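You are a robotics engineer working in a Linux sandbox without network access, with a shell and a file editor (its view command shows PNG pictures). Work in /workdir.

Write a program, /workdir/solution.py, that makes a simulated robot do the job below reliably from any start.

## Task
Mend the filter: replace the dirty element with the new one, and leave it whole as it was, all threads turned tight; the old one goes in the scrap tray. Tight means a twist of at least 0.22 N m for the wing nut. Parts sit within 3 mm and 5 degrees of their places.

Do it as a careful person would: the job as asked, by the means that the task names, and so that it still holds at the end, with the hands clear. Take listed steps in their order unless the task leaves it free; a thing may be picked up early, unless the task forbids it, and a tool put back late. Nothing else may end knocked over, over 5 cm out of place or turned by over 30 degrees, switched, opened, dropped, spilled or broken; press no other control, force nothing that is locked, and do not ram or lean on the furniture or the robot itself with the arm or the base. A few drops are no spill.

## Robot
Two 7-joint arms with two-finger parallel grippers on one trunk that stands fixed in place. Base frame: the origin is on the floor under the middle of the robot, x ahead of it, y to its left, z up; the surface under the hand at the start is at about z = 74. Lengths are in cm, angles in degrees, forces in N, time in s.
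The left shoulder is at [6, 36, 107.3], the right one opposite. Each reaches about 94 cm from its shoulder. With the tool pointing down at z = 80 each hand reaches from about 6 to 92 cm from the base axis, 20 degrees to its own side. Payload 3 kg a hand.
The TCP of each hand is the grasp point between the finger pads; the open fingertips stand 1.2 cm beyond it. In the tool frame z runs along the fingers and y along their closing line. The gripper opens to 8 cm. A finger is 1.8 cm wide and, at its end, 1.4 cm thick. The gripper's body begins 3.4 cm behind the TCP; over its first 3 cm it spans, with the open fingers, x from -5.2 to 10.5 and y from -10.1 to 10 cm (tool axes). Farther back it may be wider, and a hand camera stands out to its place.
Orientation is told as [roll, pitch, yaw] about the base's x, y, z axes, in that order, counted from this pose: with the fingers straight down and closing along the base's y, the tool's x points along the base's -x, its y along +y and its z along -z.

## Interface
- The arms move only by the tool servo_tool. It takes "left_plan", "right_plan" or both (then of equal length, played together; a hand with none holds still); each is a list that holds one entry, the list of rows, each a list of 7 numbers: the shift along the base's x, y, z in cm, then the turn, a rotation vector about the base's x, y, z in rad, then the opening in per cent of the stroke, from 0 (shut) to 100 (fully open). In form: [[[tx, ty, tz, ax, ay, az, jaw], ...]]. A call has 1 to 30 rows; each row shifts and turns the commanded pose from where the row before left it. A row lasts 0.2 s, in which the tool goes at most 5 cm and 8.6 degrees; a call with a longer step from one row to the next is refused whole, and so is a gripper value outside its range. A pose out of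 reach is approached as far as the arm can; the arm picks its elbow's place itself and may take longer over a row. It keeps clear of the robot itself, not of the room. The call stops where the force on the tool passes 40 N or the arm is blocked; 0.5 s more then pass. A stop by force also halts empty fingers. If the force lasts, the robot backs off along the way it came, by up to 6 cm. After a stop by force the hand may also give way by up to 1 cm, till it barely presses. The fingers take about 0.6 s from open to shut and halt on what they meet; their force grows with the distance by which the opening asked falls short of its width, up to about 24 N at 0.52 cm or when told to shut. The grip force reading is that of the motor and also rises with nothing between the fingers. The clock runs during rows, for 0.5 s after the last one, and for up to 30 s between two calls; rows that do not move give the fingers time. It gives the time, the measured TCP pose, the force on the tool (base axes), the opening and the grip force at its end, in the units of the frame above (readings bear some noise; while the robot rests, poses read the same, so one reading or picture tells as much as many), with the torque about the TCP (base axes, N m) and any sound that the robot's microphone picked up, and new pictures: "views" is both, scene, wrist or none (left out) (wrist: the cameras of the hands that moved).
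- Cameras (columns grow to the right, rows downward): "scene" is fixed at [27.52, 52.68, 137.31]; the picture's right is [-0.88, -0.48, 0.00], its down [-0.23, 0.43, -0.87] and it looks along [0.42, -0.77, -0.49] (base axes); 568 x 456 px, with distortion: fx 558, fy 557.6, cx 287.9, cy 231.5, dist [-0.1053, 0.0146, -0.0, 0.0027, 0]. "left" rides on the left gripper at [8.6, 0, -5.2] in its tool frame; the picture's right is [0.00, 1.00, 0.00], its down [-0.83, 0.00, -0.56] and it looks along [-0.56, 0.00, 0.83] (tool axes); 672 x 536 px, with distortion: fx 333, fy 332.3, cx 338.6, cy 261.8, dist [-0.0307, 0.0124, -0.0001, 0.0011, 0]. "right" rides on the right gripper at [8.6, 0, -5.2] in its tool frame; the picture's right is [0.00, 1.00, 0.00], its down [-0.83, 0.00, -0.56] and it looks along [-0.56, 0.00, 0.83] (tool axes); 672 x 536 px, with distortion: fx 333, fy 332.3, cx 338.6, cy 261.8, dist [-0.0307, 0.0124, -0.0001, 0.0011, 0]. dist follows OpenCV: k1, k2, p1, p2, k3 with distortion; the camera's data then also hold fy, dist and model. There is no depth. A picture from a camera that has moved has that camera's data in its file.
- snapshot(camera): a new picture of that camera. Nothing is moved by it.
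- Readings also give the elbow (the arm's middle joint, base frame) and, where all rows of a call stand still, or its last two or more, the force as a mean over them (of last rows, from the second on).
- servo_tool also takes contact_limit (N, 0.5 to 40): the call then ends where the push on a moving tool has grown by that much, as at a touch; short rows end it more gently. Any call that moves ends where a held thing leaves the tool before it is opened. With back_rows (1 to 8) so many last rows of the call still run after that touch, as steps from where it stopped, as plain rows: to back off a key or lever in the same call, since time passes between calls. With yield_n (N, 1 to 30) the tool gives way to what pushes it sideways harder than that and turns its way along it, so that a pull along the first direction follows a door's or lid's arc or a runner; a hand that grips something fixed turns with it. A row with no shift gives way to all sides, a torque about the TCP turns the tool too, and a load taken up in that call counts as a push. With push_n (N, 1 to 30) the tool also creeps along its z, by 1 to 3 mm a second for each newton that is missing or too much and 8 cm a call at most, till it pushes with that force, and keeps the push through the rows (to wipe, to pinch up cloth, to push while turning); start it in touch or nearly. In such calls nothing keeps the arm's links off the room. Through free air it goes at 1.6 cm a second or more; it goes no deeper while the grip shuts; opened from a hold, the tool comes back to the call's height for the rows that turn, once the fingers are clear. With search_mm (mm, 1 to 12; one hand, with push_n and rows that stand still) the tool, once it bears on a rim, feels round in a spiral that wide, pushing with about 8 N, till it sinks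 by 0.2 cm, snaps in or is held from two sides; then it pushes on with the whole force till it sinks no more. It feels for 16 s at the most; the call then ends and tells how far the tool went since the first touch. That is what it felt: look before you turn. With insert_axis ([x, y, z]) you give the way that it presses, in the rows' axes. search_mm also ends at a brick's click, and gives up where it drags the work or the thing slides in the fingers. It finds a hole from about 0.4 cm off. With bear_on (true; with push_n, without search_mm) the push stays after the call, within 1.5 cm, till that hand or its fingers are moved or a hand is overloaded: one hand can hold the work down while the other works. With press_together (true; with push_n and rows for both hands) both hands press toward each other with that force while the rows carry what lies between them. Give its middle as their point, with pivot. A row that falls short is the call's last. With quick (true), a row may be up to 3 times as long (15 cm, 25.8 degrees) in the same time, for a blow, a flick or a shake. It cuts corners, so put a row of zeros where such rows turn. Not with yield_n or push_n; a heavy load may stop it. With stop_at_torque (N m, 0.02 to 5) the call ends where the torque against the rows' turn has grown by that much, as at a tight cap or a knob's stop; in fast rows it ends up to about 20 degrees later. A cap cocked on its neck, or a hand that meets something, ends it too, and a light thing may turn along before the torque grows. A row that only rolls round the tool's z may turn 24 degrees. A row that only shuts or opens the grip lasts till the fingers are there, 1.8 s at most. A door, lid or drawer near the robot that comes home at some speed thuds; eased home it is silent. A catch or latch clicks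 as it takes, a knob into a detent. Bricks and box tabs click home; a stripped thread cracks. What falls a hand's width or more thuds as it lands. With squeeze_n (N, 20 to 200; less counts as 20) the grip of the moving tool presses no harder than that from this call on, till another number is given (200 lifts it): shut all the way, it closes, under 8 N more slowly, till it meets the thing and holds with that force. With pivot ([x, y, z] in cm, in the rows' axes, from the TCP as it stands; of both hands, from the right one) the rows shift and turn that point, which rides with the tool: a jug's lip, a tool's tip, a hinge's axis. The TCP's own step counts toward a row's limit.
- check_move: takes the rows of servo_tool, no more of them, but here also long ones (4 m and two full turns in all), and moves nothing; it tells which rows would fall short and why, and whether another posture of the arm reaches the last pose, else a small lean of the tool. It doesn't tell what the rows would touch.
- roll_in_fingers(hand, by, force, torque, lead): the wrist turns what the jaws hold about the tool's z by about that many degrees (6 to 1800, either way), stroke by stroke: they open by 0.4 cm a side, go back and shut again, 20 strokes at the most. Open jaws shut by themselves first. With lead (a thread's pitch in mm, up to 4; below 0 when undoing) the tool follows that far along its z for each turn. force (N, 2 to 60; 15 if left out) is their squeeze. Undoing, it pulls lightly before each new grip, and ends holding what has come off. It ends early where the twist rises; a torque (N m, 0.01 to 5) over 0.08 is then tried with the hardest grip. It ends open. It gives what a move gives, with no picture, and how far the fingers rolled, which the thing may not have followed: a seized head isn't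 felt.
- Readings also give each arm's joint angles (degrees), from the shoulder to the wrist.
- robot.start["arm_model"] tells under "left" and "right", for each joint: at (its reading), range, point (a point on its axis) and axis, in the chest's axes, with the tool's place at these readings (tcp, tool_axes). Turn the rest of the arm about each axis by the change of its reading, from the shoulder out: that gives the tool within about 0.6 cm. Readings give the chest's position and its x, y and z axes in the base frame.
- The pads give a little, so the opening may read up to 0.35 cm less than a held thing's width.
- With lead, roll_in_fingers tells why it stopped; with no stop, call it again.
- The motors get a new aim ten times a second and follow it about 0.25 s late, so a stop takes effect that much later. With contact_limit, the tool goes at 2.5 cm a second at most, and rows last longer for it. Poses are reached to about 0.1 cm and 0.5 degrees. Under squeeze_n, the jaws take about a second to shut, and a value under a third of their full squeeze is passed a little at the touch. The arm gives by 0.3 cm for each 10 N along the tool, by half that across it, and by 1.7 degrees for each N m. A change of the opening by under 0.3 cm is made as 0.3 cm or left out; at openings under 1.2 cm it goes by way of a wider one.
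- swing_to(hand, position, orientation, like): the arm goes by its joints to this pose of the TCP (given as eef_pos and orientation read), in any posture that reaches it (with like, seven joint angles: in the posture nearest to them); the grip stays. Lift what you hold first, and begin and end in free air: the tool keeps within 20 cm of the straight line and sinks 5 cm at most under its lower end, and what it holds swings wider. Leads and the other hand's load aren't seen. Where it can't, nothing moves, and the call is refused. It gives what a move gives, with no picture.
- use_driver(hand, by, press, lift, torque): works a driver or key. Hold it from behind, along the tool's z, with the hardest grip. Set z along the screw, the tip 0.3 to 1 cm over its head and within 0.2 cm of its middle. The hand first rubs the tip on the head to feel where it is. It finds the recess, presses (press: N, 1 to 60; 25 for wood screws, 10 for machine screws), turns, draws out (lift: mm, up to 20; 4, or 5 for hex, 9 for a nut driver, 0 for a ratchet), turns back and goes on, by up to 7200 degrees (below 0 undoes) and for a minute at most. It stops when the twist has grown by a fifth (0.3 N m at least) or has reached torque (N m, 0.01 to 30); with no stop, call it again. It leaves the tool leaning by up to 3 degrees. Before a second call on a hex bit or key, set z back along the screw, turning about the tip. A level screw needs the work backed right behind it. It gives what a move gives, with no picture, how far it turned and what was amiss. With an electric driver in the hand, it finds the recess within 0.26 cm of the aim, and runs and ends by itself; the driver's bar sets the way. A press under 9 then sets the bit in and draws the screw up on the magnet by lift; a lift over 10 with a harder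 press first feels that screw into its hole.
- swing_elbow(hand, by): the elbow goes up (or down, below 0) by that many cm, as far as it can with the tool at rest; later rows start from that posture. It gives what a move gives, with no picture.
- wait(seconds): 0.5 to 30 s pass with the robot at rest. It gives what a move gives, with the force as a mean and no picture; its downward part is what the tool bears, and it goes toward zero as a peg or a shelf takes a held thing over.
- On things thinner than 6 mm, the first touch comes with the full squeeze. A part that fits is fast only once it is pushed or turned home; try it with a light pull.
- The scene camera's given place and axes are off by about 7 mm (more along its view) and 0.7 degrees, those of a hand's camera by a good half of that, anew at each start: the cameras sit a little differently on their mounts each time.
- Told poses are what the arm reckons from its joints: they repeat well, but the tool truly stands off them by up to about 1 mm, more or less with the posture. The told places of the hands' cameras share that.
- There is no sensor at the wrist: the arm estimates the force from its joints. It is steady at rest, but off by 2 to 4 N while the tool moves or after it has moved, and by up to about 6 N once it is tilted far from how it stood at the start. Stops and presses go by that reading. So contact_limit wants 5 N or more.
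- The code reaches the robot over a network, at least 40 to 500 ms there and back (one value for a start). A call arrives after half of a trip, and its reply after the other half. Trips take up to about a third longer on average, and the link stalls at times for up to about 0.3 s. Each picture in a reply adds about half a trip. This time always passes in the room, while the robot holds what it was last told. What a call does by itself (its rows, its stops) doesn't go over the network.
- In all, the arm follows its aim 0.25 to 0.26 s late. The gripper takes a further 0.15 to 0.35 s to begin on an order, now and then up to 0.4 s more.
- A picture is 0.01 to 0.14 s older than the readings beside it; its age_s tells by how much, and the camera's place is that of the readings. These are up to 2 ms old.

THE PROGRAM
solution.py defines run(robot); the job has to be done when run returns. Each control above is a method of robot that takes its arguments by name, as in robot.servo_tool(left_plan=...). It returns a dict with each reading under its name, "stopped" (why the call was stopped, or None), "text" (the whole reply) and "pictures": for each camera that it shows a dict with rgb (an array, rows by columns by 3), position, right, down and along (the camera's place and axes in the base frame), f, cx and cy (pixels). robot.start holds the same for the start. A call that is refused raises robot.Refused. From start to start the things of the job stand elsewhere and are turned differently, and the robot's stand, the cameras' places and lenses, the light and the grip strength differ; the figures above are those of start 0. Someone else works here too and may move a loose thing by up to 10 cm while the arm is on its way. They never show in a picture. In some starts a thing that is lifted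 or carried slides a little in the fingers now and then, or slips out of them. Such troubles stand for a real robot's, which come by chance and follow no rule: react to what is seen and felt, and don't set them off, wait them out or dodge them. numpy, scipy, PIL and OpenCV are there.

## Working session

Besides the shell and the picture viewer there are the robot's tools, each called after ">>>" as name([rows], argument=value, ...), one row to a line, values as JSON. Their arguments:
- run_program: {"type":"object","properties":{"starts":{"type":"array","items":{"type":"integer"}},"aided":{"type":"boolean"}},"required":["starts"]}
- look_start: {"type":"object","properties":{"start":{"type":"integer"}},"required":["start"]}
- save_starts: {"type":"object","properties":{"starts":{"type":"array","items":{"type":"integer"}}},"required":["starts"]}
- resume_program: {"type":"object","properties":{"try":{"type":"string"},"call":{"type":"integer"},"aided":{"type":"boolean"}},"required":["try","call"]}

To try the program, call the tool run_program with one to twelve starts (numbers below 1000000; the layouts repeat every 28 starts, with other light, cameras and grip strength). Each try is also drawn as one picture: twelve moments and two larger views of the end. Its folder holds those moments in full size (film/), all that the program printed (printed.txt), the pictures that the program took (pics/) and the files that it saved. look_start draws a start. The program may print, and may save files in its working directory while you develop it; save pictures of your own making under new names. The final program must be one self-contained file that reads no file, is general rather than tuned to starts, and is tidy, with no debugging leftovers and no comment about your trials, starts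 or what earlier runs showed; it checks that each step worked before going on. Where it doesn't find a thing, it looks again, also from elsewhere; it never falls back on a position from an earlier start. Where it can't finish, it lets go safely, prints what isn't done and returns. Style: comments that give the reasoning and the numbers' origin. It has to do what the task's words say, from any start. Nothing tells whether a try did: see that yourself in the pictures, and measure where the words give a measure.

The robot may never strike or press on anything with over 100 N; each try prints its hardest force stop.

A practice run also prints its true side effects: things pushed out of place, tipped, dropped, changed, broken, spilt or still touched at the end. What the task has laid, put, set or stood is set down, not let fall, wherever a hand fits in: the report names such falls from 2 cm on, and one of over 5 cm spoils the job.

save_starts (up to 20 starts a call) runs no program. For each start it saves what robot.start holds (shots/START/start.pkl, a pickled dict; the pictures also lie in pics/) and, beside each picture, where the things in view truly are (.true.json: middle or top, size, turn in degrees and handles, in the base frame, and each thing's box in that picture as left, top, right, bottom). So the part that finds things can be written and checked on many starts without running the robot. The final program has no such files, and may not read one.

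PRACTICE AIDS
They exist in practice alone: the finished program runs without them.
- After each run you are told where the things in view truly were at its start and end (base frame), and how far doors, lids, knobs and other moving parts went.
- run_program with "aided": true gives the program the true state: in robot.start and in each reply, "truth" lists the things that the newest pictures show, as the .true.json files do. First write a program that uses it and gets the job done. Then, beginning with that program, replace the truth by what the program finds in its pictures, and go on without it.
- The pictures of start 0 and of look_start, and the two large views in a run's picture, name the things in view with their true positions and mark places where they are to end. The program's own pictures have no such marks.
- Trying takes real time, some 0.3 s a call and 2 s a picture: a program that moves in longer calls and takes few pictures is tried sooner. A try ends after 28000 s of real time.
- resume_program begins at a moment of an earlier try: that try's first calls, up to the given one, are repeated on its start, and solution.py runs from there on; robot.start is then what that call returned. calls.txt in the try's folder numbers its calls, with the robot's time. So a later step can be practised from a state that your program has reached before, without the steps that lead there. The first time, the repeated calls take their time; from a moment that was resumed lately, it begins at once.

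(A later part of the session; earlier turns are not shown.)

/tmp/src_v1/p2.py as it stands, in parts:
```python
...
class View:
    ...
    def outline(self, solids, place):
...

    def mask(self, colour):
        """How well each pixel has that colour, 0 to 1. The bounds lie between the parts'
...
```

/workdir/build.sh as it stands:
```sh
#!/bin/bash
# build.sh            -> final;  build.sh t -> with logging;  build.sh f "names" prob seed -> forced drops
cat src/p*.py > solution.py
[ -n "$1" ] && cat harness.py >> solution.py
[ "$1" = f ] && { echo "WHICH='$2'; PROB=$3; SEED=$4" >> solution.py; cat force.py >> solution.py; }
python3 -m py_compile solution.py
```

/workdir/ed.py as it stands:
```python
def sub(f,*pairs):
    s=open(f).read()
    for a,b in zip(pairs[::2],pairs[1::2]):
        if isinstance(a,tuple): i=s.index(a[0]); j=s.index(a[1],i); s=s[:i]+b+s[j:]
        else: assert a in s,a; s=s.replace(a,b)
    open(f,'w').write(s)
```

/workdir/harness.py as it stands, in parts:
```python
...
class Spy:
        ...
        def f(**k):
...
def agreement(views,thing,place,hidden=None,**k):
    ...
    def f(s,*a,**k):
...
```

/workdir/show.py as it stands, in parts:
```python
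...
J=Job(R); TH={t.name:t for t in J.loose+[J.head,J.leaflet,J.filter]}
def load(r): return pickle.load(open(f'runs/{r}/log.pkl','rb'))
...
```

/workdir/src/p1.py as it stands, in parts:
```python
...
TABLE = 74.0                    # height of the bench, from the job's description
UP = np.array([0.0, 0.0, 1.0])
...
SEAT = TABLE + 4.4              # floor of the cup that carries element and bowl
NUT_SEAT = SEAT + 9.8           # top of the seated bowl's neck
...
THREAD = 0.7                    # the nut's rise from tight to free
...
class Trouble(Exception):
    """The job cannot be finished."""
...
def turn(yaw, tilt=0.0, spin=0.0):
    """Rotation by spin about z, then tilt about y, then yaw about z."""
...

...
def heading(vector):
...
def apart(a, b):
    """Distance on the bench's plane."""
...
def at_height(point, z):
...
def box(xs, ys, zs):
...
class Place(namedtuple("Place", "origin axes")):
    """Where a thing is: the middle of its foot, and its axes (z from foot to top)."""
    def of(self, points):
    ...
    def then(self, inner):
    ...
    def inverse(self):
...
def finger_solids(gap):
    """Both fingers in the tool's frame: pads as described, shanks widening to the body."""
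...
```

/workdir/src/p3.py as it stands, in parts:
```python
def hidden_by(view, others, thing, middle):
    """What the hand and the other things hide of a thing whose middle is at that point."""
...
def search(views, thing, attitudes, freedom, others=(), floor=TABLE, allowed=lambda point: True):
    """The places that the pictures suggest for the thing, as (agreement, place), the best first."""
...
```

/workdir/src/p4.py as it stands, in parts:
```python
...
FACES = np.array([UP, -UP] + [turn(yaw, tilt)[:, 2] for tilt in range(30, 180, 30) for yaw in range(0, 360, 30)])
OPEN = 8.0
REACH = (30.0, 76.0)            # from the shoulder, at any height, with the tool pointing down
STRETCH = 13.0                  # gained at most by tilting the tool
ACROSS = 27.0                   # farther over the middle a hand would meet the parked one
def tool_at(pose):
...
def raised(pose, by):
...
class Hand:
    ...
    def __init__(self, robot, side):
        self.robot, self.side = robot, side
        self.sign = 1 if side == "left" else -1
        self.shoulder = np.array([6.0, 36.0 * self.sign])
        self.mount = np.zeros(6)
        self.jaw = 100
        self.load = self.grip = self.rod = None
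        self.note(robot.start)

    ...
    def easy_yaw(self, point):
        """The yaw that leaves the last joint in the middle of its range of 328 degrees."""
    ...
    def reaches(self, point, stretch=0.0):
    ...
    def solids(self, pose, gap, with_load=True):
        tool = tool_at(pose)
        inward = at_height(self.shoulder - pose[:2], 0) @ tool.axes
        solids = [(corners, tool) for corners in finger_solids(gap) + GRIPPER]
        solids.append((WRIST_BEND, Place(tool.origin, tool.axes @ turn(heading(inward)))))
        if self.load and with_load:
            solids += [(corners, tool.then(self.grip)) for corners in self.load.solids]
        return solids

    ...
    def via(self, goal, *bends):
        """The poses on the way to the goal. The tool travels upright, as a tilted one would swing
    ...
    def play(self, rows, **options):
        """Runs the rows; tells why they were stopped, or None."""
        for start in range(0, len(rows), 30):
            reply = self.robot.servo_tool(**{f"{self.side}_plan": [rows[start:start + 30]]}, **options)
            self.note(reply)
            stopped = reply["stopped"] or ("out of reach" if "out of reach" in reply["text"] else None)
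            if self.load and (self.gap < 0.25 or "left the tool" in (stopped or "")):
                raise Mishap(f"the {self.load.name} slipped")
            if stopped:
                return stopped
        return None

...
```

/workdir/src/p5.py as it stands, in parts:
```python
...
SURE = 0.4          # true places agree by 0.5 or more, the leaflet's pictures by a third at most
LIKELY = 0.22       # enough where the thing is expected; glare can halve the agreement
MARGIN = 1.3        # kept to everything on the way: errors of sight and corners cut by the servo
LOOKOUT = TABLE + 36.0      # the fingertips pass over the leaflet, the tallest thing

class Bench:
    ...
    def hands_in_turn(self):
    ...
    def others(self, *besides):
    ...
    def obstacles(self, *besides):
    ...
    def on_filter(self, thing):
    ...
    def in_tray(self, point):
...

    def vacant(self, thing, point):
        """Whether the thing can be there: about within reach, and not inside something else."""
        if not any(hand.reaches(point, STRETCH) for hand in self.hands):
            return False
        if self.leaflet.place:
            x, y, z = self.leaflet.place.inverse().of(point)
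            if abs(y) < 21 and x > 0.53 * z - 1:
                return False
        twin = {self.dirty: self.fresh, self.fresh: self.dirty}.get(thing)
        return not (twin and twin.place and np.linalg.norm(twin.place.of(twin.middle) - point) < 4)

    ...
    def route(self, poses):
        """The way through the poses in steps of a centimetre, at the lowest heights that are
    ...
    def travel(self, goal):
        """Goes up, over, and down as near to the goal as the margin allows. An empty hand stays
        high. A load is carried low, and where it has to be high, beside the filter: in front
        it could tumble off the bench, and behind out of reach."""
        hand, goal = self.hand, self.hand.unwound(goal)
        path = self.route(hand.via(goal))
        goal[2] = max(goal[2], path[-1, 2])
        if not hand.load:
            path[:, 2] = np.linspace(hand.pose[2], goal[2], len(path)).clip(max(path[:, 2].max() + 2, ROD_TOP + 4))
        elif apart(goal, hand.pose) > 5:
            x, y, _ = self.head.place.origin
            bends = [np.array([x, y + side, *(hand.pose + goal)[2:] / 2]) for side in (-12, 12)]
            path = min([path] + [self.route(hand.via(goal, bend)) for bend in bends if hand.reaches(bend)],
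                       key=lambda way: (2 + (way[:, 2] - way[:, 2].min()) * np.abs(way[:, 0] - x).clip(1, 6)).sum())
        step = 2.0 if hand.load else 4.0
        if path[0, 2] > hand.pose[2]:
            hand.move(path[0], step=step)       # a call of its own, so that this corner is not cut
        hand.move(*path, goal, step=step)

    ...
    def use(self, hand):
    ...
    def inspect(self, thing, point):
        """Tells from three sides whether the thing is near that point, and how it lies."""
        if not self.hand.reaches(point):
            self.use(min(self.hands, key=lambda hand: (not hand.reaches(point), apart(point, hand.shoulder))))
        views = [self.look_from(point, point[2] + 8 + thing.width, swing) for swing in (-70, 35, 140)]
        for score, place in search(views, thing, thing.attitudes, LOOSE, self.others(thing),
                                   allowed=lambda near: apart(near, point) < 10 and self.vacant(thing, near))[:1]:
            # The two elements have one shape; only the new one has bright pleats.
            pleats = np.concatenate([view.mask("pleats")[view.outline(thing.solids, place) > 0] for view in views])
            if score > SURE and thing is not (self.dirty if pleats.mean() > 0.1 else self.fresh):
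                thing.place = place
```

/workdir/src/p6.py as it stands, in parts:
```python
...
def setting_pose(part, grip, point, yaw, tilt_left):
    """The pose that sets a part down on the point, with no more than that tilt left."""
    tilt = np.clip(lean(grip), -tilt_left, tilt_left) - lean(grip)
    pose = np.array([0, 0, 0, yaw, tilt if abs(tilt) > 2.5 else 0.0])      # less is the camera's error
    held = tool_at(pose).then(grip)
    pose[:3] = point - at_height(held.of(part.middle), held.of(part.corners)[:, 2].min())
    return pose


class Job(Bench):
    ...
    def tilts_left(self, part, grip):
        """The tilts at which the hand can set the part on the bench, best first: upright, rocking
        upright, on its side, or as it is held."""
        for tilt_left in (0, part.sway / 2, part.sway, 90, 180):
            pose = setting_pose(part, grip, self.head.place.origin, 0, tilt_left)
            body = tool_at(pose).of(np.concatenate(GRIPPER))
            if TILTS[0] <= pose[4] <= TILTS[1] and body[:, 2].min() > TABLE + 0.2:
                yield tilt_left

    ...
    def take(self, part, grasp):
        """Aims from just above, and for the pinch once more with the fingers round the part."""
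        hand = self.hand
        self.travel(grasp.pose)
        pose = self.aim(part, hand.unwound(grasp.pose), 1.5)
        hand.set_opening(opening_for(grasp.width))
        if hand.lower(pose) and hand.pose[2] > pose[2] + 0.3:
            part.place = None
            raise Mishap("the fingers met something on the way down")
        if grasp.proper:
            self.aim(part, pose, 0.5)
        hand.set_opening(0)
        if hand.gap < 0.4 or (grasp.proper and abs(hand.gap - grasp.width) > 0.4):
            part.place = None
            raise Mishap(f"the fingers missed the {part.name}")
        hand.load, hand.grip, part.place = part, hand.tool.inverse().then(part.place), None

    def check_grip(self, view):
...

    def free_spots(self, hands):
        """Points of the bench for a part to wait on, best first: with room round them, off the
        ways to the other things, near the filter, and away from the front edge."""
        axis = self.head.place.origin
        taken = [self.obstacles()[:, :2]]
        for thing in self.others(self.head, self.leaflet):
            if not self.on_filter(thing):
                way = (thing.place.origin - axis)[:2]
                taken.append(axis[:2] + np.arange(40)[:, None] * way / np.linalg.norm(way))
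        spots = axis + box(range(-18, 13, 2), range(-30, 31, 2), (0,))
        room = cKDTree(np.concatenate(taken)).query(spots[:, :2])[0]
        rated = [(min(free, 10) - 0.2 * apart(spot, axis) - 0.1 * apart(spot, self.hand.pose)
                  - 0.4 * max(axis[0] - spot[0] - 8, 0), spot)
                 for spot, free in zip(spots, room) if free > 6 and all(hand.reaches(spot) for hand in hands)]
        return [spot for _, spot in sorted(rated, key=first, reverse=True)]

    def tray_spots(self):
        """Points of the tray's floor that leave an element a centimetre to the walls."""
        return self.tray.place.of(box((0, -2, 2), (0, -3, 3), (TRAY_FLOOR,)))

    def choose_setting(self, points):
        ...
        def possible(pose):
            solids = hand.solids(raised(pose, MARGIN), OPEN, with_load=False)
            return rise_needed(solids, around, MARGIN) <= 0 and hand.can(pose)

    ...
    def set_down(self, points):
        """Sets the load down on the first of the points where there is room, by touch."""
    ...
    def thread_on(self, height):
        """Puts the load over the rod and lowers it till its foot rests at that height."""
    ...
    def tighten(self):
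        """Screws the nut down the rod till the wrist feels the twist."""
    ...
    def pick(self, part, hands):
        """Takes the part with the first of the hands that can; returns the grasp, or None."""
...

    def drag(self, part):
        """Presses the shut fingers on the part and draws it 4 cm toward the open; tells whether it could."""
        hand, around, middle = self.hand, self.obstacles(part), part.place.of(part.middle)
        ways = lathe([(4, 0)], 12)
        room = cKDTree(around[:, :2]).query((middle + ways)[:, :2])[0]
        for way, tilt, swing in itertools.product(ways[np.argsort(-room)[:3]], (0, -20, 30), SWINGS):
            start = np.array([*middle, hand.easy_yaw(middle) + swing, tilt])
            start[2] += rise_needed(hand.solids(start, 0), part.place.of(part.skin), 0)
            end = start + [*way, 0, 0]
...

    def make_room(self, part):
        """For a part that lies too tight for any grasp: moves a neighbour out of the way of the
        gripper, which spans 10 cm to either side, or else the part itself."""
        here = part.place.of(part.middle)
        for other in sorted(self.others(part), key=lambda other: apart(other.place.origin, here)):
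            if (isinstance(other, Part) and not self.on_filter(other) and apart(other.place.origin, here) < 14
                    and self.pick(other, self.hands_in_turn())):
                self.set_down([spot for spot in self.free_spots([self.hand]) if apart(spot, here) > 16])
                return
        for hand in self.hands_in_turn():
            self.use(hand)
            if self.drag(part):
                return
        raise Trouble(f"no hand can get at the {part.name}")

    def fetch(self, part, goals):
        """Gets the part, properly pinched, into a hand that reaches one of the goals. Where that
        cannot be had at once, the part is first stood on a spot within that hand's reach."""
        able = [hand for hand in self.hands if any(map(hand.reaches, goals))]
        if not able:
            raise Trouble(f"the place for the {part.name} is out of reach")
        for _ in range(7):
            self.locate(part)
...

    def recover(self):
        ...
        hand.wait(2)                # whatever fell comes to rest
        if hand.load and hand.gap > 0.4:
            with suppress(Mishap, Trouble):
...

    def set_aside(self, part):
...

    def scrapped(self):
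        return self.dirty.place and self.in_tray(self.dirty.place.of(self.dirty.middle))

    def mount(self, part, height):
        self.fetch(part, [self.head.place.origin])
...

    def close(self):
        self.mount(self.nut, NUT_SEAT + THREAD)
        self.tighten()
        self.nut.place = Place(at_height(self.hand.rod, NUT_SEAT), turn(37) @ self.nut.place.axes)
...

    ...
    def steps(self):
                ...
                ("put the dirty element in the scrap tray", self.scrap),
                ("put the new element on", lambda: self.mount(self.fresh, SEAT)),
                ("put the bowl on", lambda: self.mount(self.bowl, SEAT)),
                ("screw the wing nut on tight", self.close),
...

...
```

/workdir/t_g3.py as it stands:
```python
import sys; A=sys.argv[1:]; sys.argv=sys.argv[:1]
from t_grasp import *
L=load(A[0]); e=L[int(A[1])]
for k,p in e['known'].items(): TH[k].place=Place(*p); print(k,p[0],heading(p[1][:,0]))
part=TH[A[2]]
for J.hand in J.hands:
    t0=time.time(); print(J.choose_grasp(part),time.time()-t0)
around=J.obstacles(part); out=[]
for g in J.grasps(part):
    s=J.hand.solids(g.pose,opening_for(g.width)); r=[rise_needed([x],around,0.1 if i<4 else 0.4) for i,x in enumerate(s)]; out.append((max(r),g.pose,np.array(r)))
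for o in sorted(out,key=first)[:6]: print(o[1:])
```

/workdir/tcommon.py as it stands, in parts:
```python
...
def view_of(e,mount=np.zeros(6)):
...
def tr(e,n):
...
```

View /workdir/v/a.png

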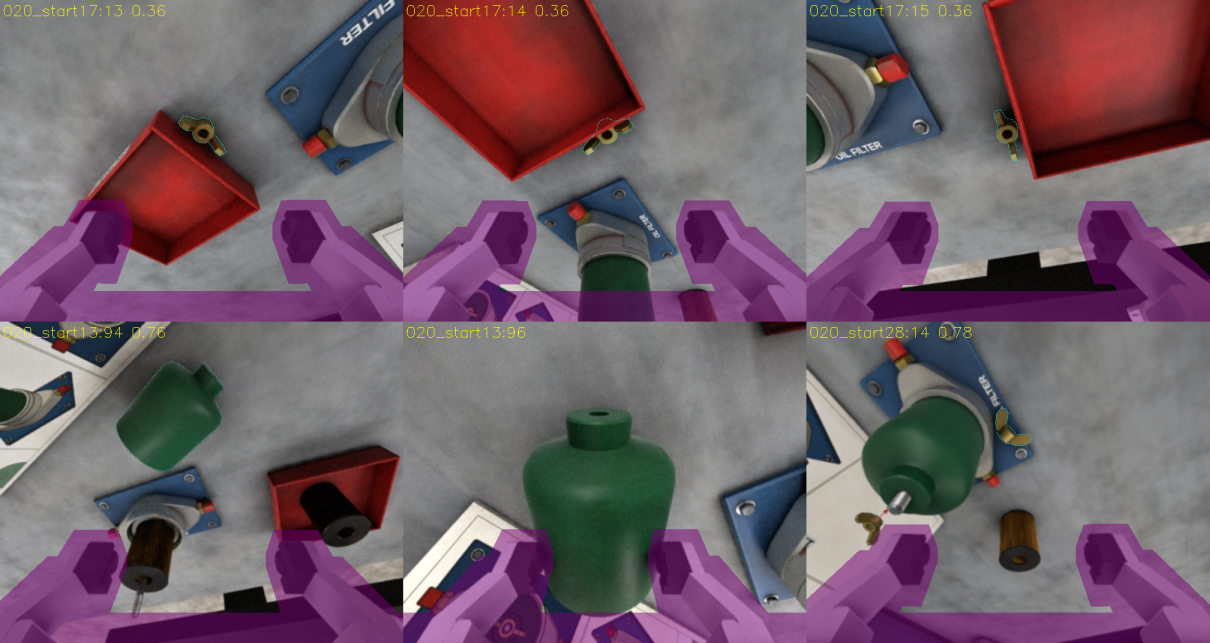

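```bash
cd /workdir && cat > t_x.py <<'E'
from show import *
L=load('020_start13'); e=L[96]; v=view_of(e,e['mount']); print(e['p'],e['o'],tr(e,'filter bowl'))
print(tr(L[97],'filter bowl'))
L=load('020_start17')
for n in (13,14,15):
    e=L[n]; v=view_of(e,e['mount']); nm,p,ag=max(e['fits'],key=lambda f:f[2]); p=Place(*p)
    for k,q in e['known'].items(): TH[k].place=Place(*q)
    h=hidden_by(v,J.others(J.nut),J.nut,p.of(J.nut.middle)); ins=v.outline(J.nut.solids,p)>h
    lg=np.log(v.rgb[ins]+.03)
    print(agreement([v],J.nut,p,[h]),v.mask('brass')[ins].mean(),np.percentile(lg[:,0]-lg[:,1],[10,50,90]),np.percentile(lg[:,1]-lg[:,2],[10,50,90]))
E
python3 t_x.py
```

```text
[ 80.56 -13.82  81.4 ] [-0.9  3.6 60. ] {'name': 'filter bowl', 'centre': [80.1, -14.9, 77.8], 'size': [7.6, 7.6, 9.8], 'yaw': -30.0, 'tilt': 90, 'foot_top_z': [73.0, 82.6]}
{'name': 'filter bowl', 'centre': [80.2, -14.9, 77.7], 'size': [7.6, 7.6, 9.8], 'yaw': -30.0, 'tilt': 90, 'foot_top_z': [73.3, 82.2]}
0.43699784672873965 0.6441283 [0.1  0.21 0.46] [0.39 0.6  0.79]
0.21398986902072029 0.43448904 [0.13 0.34 1.79] [0.09 0.49 0.78]
0.4809924930592453 0.67285895 [0.11 0.17 0.36] [0.26 0.56 0.77]
```

```bash
cd /workdir && grep -hE 'search [a-z ]*\[[0-9]+, [0-9, ]*\] (\[\]|\[0\.[0-5])' runs/*/dbg.txt | cut -c1-220
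```

```text
 548.6 #282   search wing nut [54, 55, 56] [0.38 0.32 0.28 0.25 0.25] [39.79 19.56 75.66] tilt 140.6 hx -127 hz 137 ERR [ 0.03 -0.03 -0.01] true tilt 90 yaw 46.0
 605.2 #305   search wing nut [62, 63, 64] [] 
 366.7 #232   search wing nut [39, 40, 41] [0.45 0.39 0.38 0.37 0.32] [75.01 44.91 74.57] tilt 56.7 hx 125 hz 37 ERR [-0.09  0.11  0.31] true tilt 90 yaw -56.0
 411.7 #259   search wing nut [47, 48, 49] [0.46 0.41 0.38 0.38 0.32] [74.99 44.92 74.61] tilt 58.3 hx 125 hz 37 ERR [-0.09  0.13  0.34] true tilt 90 yaw -56.0
 472.0 #297   search wing nut [55, 56, 57] [0.46 0.41 0.39 0.39 0.32] [74.96 44.95 74.56] tilt 56.2 hx 125 hz 36 ERR [-0.13  0.14  0.3 ] true tilt 90 yaw -56.0
 556.6 #416   search bowl [77, 78, 79] [0.59 0.58 0.31 0.25 0.22] [61.24 21.12 76.73] tilt 42.6 hx -19 hz -107
 593.8 #363   search new element [71, 72, 73] [0.56 0.55 0.53 0.42 0.27] [52.8  -0.03 76.83] tilt 89.9 hx 63 hz -27 ERR [ 0.11 -0.14  0.83] true tilt 90 yaw -117.0
 639.5 #392   search new element [80, 81, 82] [0.56 0.56 0.55 0.23 0.22] [52.79 -0.02 76.75] tilt 89.0 hx 63 hz -27 ERR [ 0.1  -0.14  0.76] true tilt 90 yaw -117.0
 683.9 #422   search new element [89, 90, 91] [0.55 0.55 0.54 0.37 0.26] [52.77 -0.03 76.76] tilt 89.1 hx 63 hz -27 ERR [ 0.08 -0.15  0.77] true tilt 90 yaw -117.0
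 221.3 #142   search dirty element [21, 22, 23] [0.55 0.55 0.55 0.55 0.3 ] [57.72 15.35 76.83] tilt 89.6 hx 47 hz -43 ERR [0.06 0.01 1.03] true tilt 90 yaw -133.0
 211.8 #102   search wing nut [13, 14, 15] [0.36 0.36 0.36 0.36 0.36] [ 54.42 -14.26  73.97] tilt 0.5 hx 3 hz -17 ERR [ 0.03  0.03 -0.04] true tilt 0 yaw -177.0
```

```bash
cd /workdir && python3 - <<'E'
from ed import sub
sub('src/p4.py',
'''OPEN = 8.0
''','''OPEN = 8.0
EMPTY = 0.2                     # a gap below this holds nothing; a wing of the nut reads 0.3
''',
'''        self.load = self.grip = self.rod = None
''','''        self.load = self.grip = self.rod = self.held_gap = None
''',
'''            if self.load and (self.gap < 0.25 or "left the tool" in (stopped or "")):
''','''            if self.load and (self.gap < max(self.held_gap - 1, EMPTY) or "left the tool" in (stopped or "")):
                self.held_gap = self.gap
''')
sub('src/p5.py','''LIKELY = 0.22 ''','''THREEFOLD = 0.3     # enough from three sides, of which one may be half hidden
LIKELY = 0.22 ''','if score > SURE and thing is not (self.dirty','if score > THREEFOLD and thing is not (self.dirty')
sub('src/p6.py',
'''    held = tool_at(pose).then(grip)
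    pose[:3] = point - at_height(held.of(part.middle), held.of(part.corners)[:, 2].min())
''','''    tool = tool_at(pose)
    lowest = tool.of(np.concatenate([grip.of(part.corners), *finger_solids(0)]))[:, 2].min()
    pose[:3] = point - at_height(tool.of(grip.of(part.middle)), lowest)
''',
'(0, part.sway / 2, part.sway, 90, 180)','(0, part.sway / 2, part.sway, 90, 120, 180)',
'''        upright, on its side, or as it is held."""''','''        upright, on its side, tipping onto its side, or as it is held."""''',
'hand.solids(raised(pose, MARGIN), OPEN','hand.solids(raised(pose, MARGIN + 0.1), OPEN',
'''        if hand.gap < 0.4 or (grasp.proper''','''        if hand.gap < EMPTY or (grasp.proper''',
'''        hand.load, hand.grip, part.place = part, hand.tool.inverse().then(part.place), None
''','''        hand.load, hand.grip, hand.held_gap = part, hand.tool.inverse().then(part.place), hand.gap
        part.place = None
''',
'hand.gap > 0.4','hand.gap > EMPTY',
'for _ in range(7):','for _ in range(12):',
('    def make_room(self','    def fetch'),'''    def make_room(self, part):
        """For a part that lies too tight for any grasp: moves a neighbour out of the way of the
        gripper, which spans 10 cm to either side, or the part itself, or what is uppermost on the filter."""
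        here = part.place.of(part.middle)
        near = [other for other in self.others(part, self.tray, self.head, self.leaflet)
                if apart(other.place.origin, here) < 14]

        def moved(other):
            if not self.pick(other, self.hands_in_turn()):
                return False
            self.set_down([spot for spot in self.free_spots([self.hand]) if apart(spot, here) > 16])
            return True

        if not (any(moved(other) for other in near if not self.on_filter(other))
                or any(self.drag(part, hand) for hand in self.hands_in_turn())
                or any(map(moved, list(filter(self.on_filter, near))[:1]))):
            raise Trouble(f"no hand can get at the {part.name}")

''',
'''    def drag(self, part):''','''    def drag(self, part, hand):''',
'''        hand, around, middle = self.hand, self.obstacles(part), part.place.of(part.middle)
''','''        around, middle = self.obstacles(part), part.place.of(part.middle)
        self.use(hand)
''',
('    def mount(self','        self.tighten()'),'''    def assemble(self, *parts):
        """Stacks the parts on the filter. If the last one lay too tight beside it, those before
        have been taken off again and are put back."""
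        if not self.on_filter(parts[-1]):
            self.set_aside(parts[-1])
        for part in parts:
            if part is parts[-1] or not self.on_filter(part):
                self.fetch(part, [self.head.place.origin])
                self.thread_on(NUT_SEAT + THREAD if part is self.nut else SEAT)

    def close(self):
        self.assemble(self.fresh, self.bowl, self.nut)
''',
'self.mount(self.fresh, SEAT)','self.assemble(self.fresh)','self.mount(self.bowl, SEAT)','self.assemble(self.fresh, self.bowl)')
E
cat > t_spots.py <<'E'
from t_grasp import *
import re
R={}
for r in sorted(glob.glob('runs/0[12][0-9]_start*/log.pkl')):
    m=re.search(r'(\d+)_start(\d+)',r)
    if int(m[1])>=13: R[int(m[2])%28]=m[0]
K={}
for n,r in sorted(R.items()):
    K[n]=load(r)[10]['known']
pickle.dump(K,open('layouts.pkl','wb'))
E
python3 t_spots.py; cat > t_spots.py <<'E'
from t_grasp import *
K=pickle.load(open('layouts.pkl','rb')); ims=[]
for n,kn in K.items():
    for k,q in kn.items(): TH[k].place=Place(*q)
    work=[t.place.origin for t in (J.bowl,J.tray,J.fresh)]
    _,J.hand=sorted(J.hands,key=lambda h:[h.reaches(p) for p in work]); h=J.hand; a=J.head.place.origin
    im=np.full((150,240,3),200,np.uint8); px=lambda p:(int(120-(p[1]-a[1])*3),int(55-(p[0]-a[0])*3))
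    for p in J.obstacles(): 
        if p[2]<82: cv2.circle(im,px(p),0,(90,90,90))
    for part,col,rad in ((J.nut,(0,200,255),2.4),(J.bowl,(0,150,0),3.8)):
        h.pose=np.array([*part.place.of(UP*part.pinch.height),h.easy_yaw(a),0]); h.tool=tool_at(h.pose); h.gap=part.pinch.width
        h.load=part; h.grip=h.tool.inverse().then(part.place); part.place=None
        pt,yaw,tl=J.choose_setting(J.waiting_spots() if hasattr(J,'waiting_spots') else J.free_spots([h]))
        P=[]; h.move=lambda *p,**k:P.extend(p); J.travel(setting_pose(part,h.grip,pt,yaw,tl))
        for p in P: cv2.circle(im,px(p),1,(0,0,255) if p[2]-part.pinch.height>TABLE+2.5 else col,-1)
        part.place=Place(pt,np.eye(3)); cv2.circle(im,px(pt),int(rad*3),col,2); h.load=None
    cv2.putText(im,f'{n} {h.side[0]}',(2,145),0,.5,(0,0,0)); ims.append(im)
while len(ims)%5: ims.append(ims[0]*0)
cv2.imwrite('v/a.png',np.vstack([np.hstack([np.pad(i,((1,1),(1,1),(0,0))) for i in ims[k:k+5]]) for k in range(0,len(ims),5)]))
E
python3 t_spots.py
```

```text
(no output)
```

View /workdir/v/a.png

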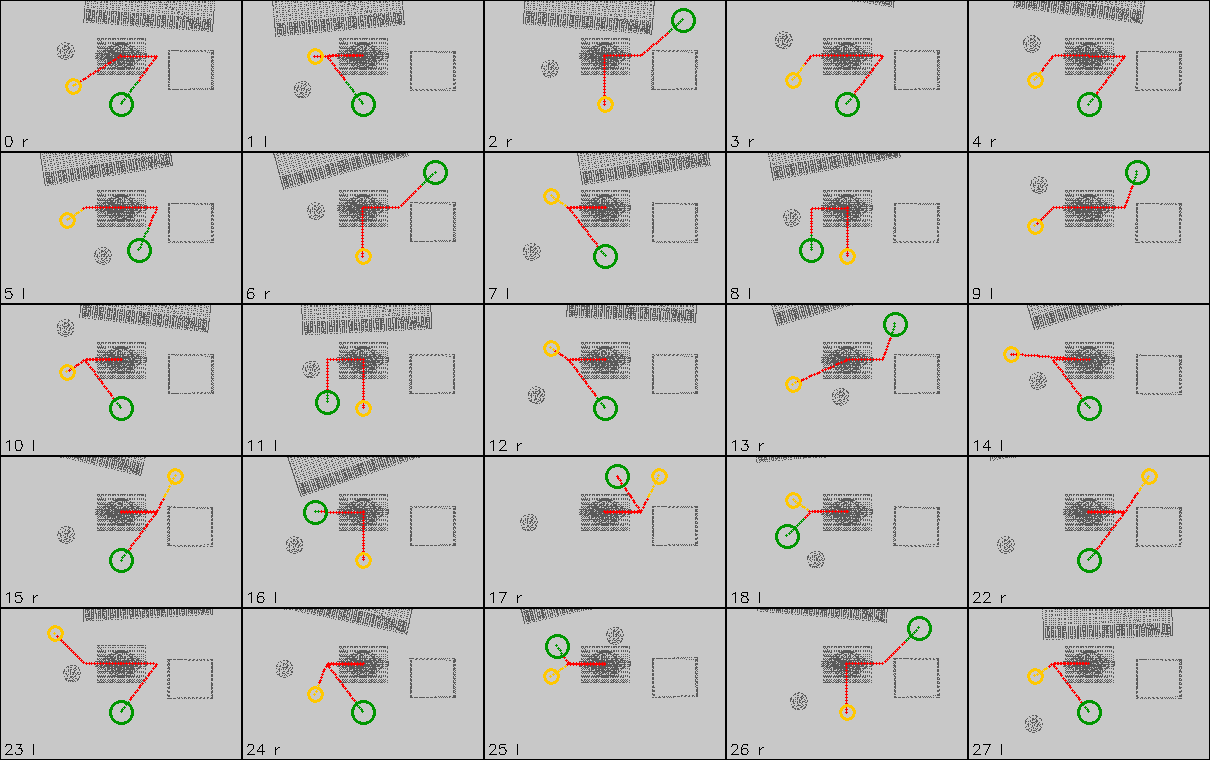

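```bash
cd /workdir && python3 - <<'E'
from ed import sub
sub('src/p6.py',
('    def free_spots','    def tray_spots'),'''    def free_spots(self, hands):
        """Points of the bench for the load to wait on, best first: with room round them, off the
        ways of the elements, and beside the filter. The nut leaves the best one to the bowl."""
        axis = self.head.place.origin
        taken = [self.obstacles()[:, :2]]
        for thing in (self.fresh, self.tray):
            if thing.place and not self.on_filter(thing):
                taken.append(np.linspace(axis[:2], thing.place.origin[:2]))
        spots = axis + box(range(-18, 13, 2), range(-34, 35, 2), (0,))
        room = cKDTree(np.concatenate(taken)).query(spots[:, :2])[0]
        rated = [(min(free, 9) - 0.15 * apart(spot, axis) - 0.3 * abs(spot[0] - axis[0]), spot)
                 for spot, free in zip(spots, room) if free > 6 and all(hand.reaches(spot) for hand in hands)]
        spots = [spot for _, spot in sorted(rated, key=first, reverse=True)]
        if self.hand.load is self.nut and not self.scrapped():
            return sorted(spots, key=lambda spot: apart(spot, spots[0]) < 11)
        return spots

''',
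'''    def scrapped(self):
        return self.dirty.place and self.in_tray(self.dirty.place.of(self.dirty.middle))

''','')
sub('src/p5.py','for side in (-12, 12)','for side in (-12, 12, 16)',
'''    def vacant(self''','''    def scrapped(self):
        return self.dirty.place and self.in_tray(self.dirty.place.of(self.dirty.middle))

    def vacant(self''')
E
python3 t_spots.py
```

```text
(no output)
```

View /workdir/v/a.png

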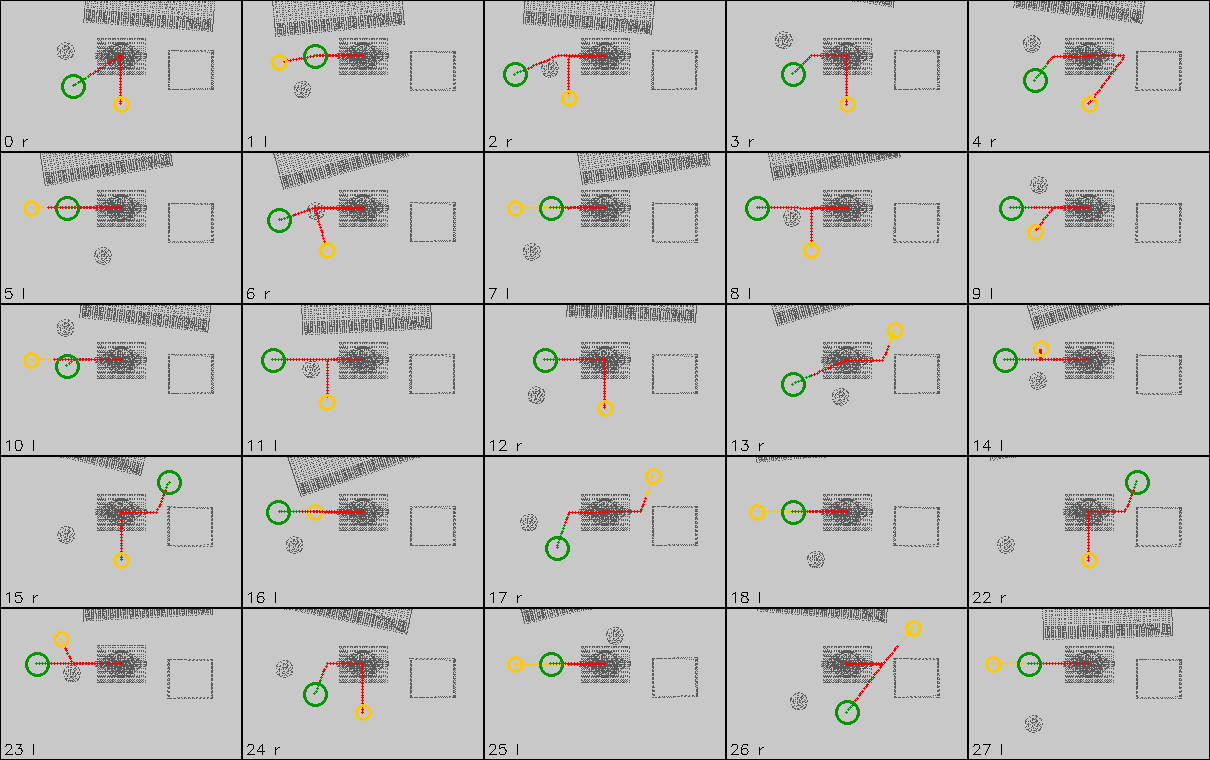

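```bash
cd /workdir && python3 - <<'E'
from ed import sub
sub('src/p6.py',
'''        for thing in (self.fresh, self.tray):
            if thing.place and not self.on_filter(thing):
                taken.append(np.linspace(axis[:2], thing.place.origin[:2]))
''','''        for thing in self.others(self.head, self.leaflet):
            if not self.on_filter(thing):
                lane = np.arange(apart(thing.place.origin, axis) if thing is self.nut else 0, 40)
                taken.append(axis[:2] + lane[:, None] * turn(heading(thing.place.origin - axis))[:2, 0])
''',
'''off the
        ways of the elements, and beside the filter. The nut leaves the best one to the bowl."""''','''not in
        line with another thing, and beside the filter. The nut leaves the best one to the bowl."""''',
'''            return sorted(spots, key=lambda spot: apart(spot, spots[0]) < 11)
''','''            return sorted(spots, key=lambda spot: min(apart(spot, p) for p in np.linspace(axis, spots[0], 8)) < 10)
''')
sub('src/p5.py',
('            x, y, _ = self.head.place.origin','        step = 2.0 if'),'''            axis, midway = self.head.place.origin[:2], (hand.pose + goal)[2:4] / 2
            detours = [[np.array([*axis + bend, *midway, 0]) for bend in bends] for bends in DETOURS]
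            paths = [self.route(hand.via(goal, *bends)) for bends in detours if all(map(hand.reaches, bends))]
            path = min(path, *paths, key=lambda way: np.sum(
                2 + (way[:, 2] - way[:, 2].min()) ** 2 / 10 * np.abs(way[:, 0] - axis[0]).clip(1, 6)))
''',
'''LOOKOUT = TABLE''','''# Ways round the filter's plate, as offsets from its axis.
DETOURS = [bends[::way] for way in (1, -1) for bends in ([(0, 16), (-13, 13)], [(0, -13), (-13, -12)])]
DETOURS += [[(0, side)] for side in (-12, 12, 16)]
LOOKOUT = TABLE''')
E
time python3 t_spots.py
```

```text
real	1m33.301s
user	2m8.219s
sys	0m7.919s
```

View /workdir/v/a.png

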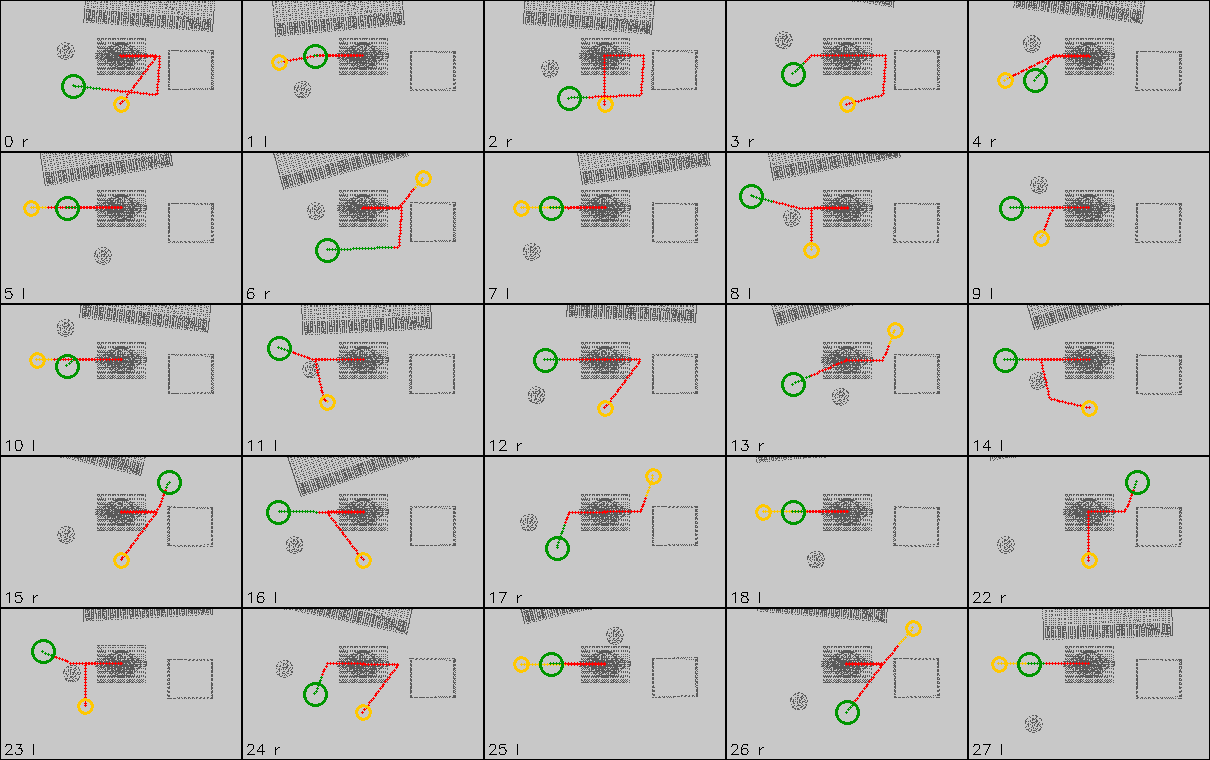

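```bash
cd /workdir && python3 - <<'E'
from ed import sub
sub('src/p5.py',
('            axis, midway = self.head','        step = 2.0 if'),'''            x, y, _ = self.head.place.origin
            bends = [np.array([x, y + side, *(hand.pose + goal)[2:4] / 2, 0]) for side in (-12, 12, 16)]
            path = min([path] + [self.route(hand.via(goal, bend)) for bend in bends if hand.reaches(bend)],
                       key=lambda way: np.sum(2 + (way[:, 2] - way[:, 2].min()) * np.abs(way[:, 0] - x).clip(1, 6)))
''',
('# Ways round the filter','LOOKOUT = TABLE'),'')
sub('src/p6.py','- 0.15 * apart(spot, axis) - 0.3 *','- 0.2 * apart(spot, axis) - 0.25 *')
E
time python3 t_spots.py;  ./build.sh f "wing nut,bowl,dirty element,new element" 0.5 1
```

```text
real	0m38.755s
user	0m55.681s
sys	0m4.256s
```

View /workdir/v/a.png

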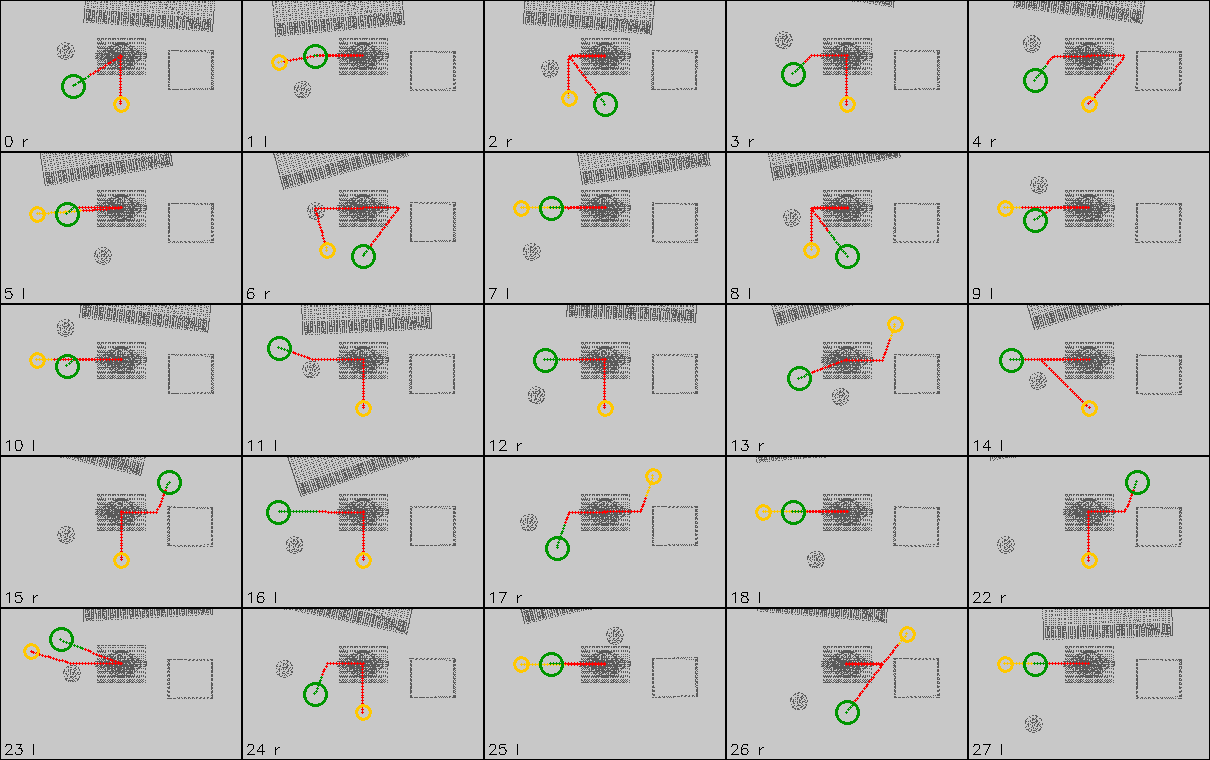

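```bash
cd /workdir && python3 - <<'E'
from ed import sub
sub('src/p5.py','''key=lambda way: np.sum(2 + (way[:, 2] - way[:, 2].min()) * np.abs(way[:, 0] - x).clip(1, 6)))''','''key=lambda way: np.sum(20 + (way[:, 2] - way[:, 2].min()) ** 2 * abs(way[:, 0] - x).clip(1, 6)))''')
E
./build.sh f "wing nut,bowl,dirty element,new element" 0.5 1
```

```text
(no output)
```

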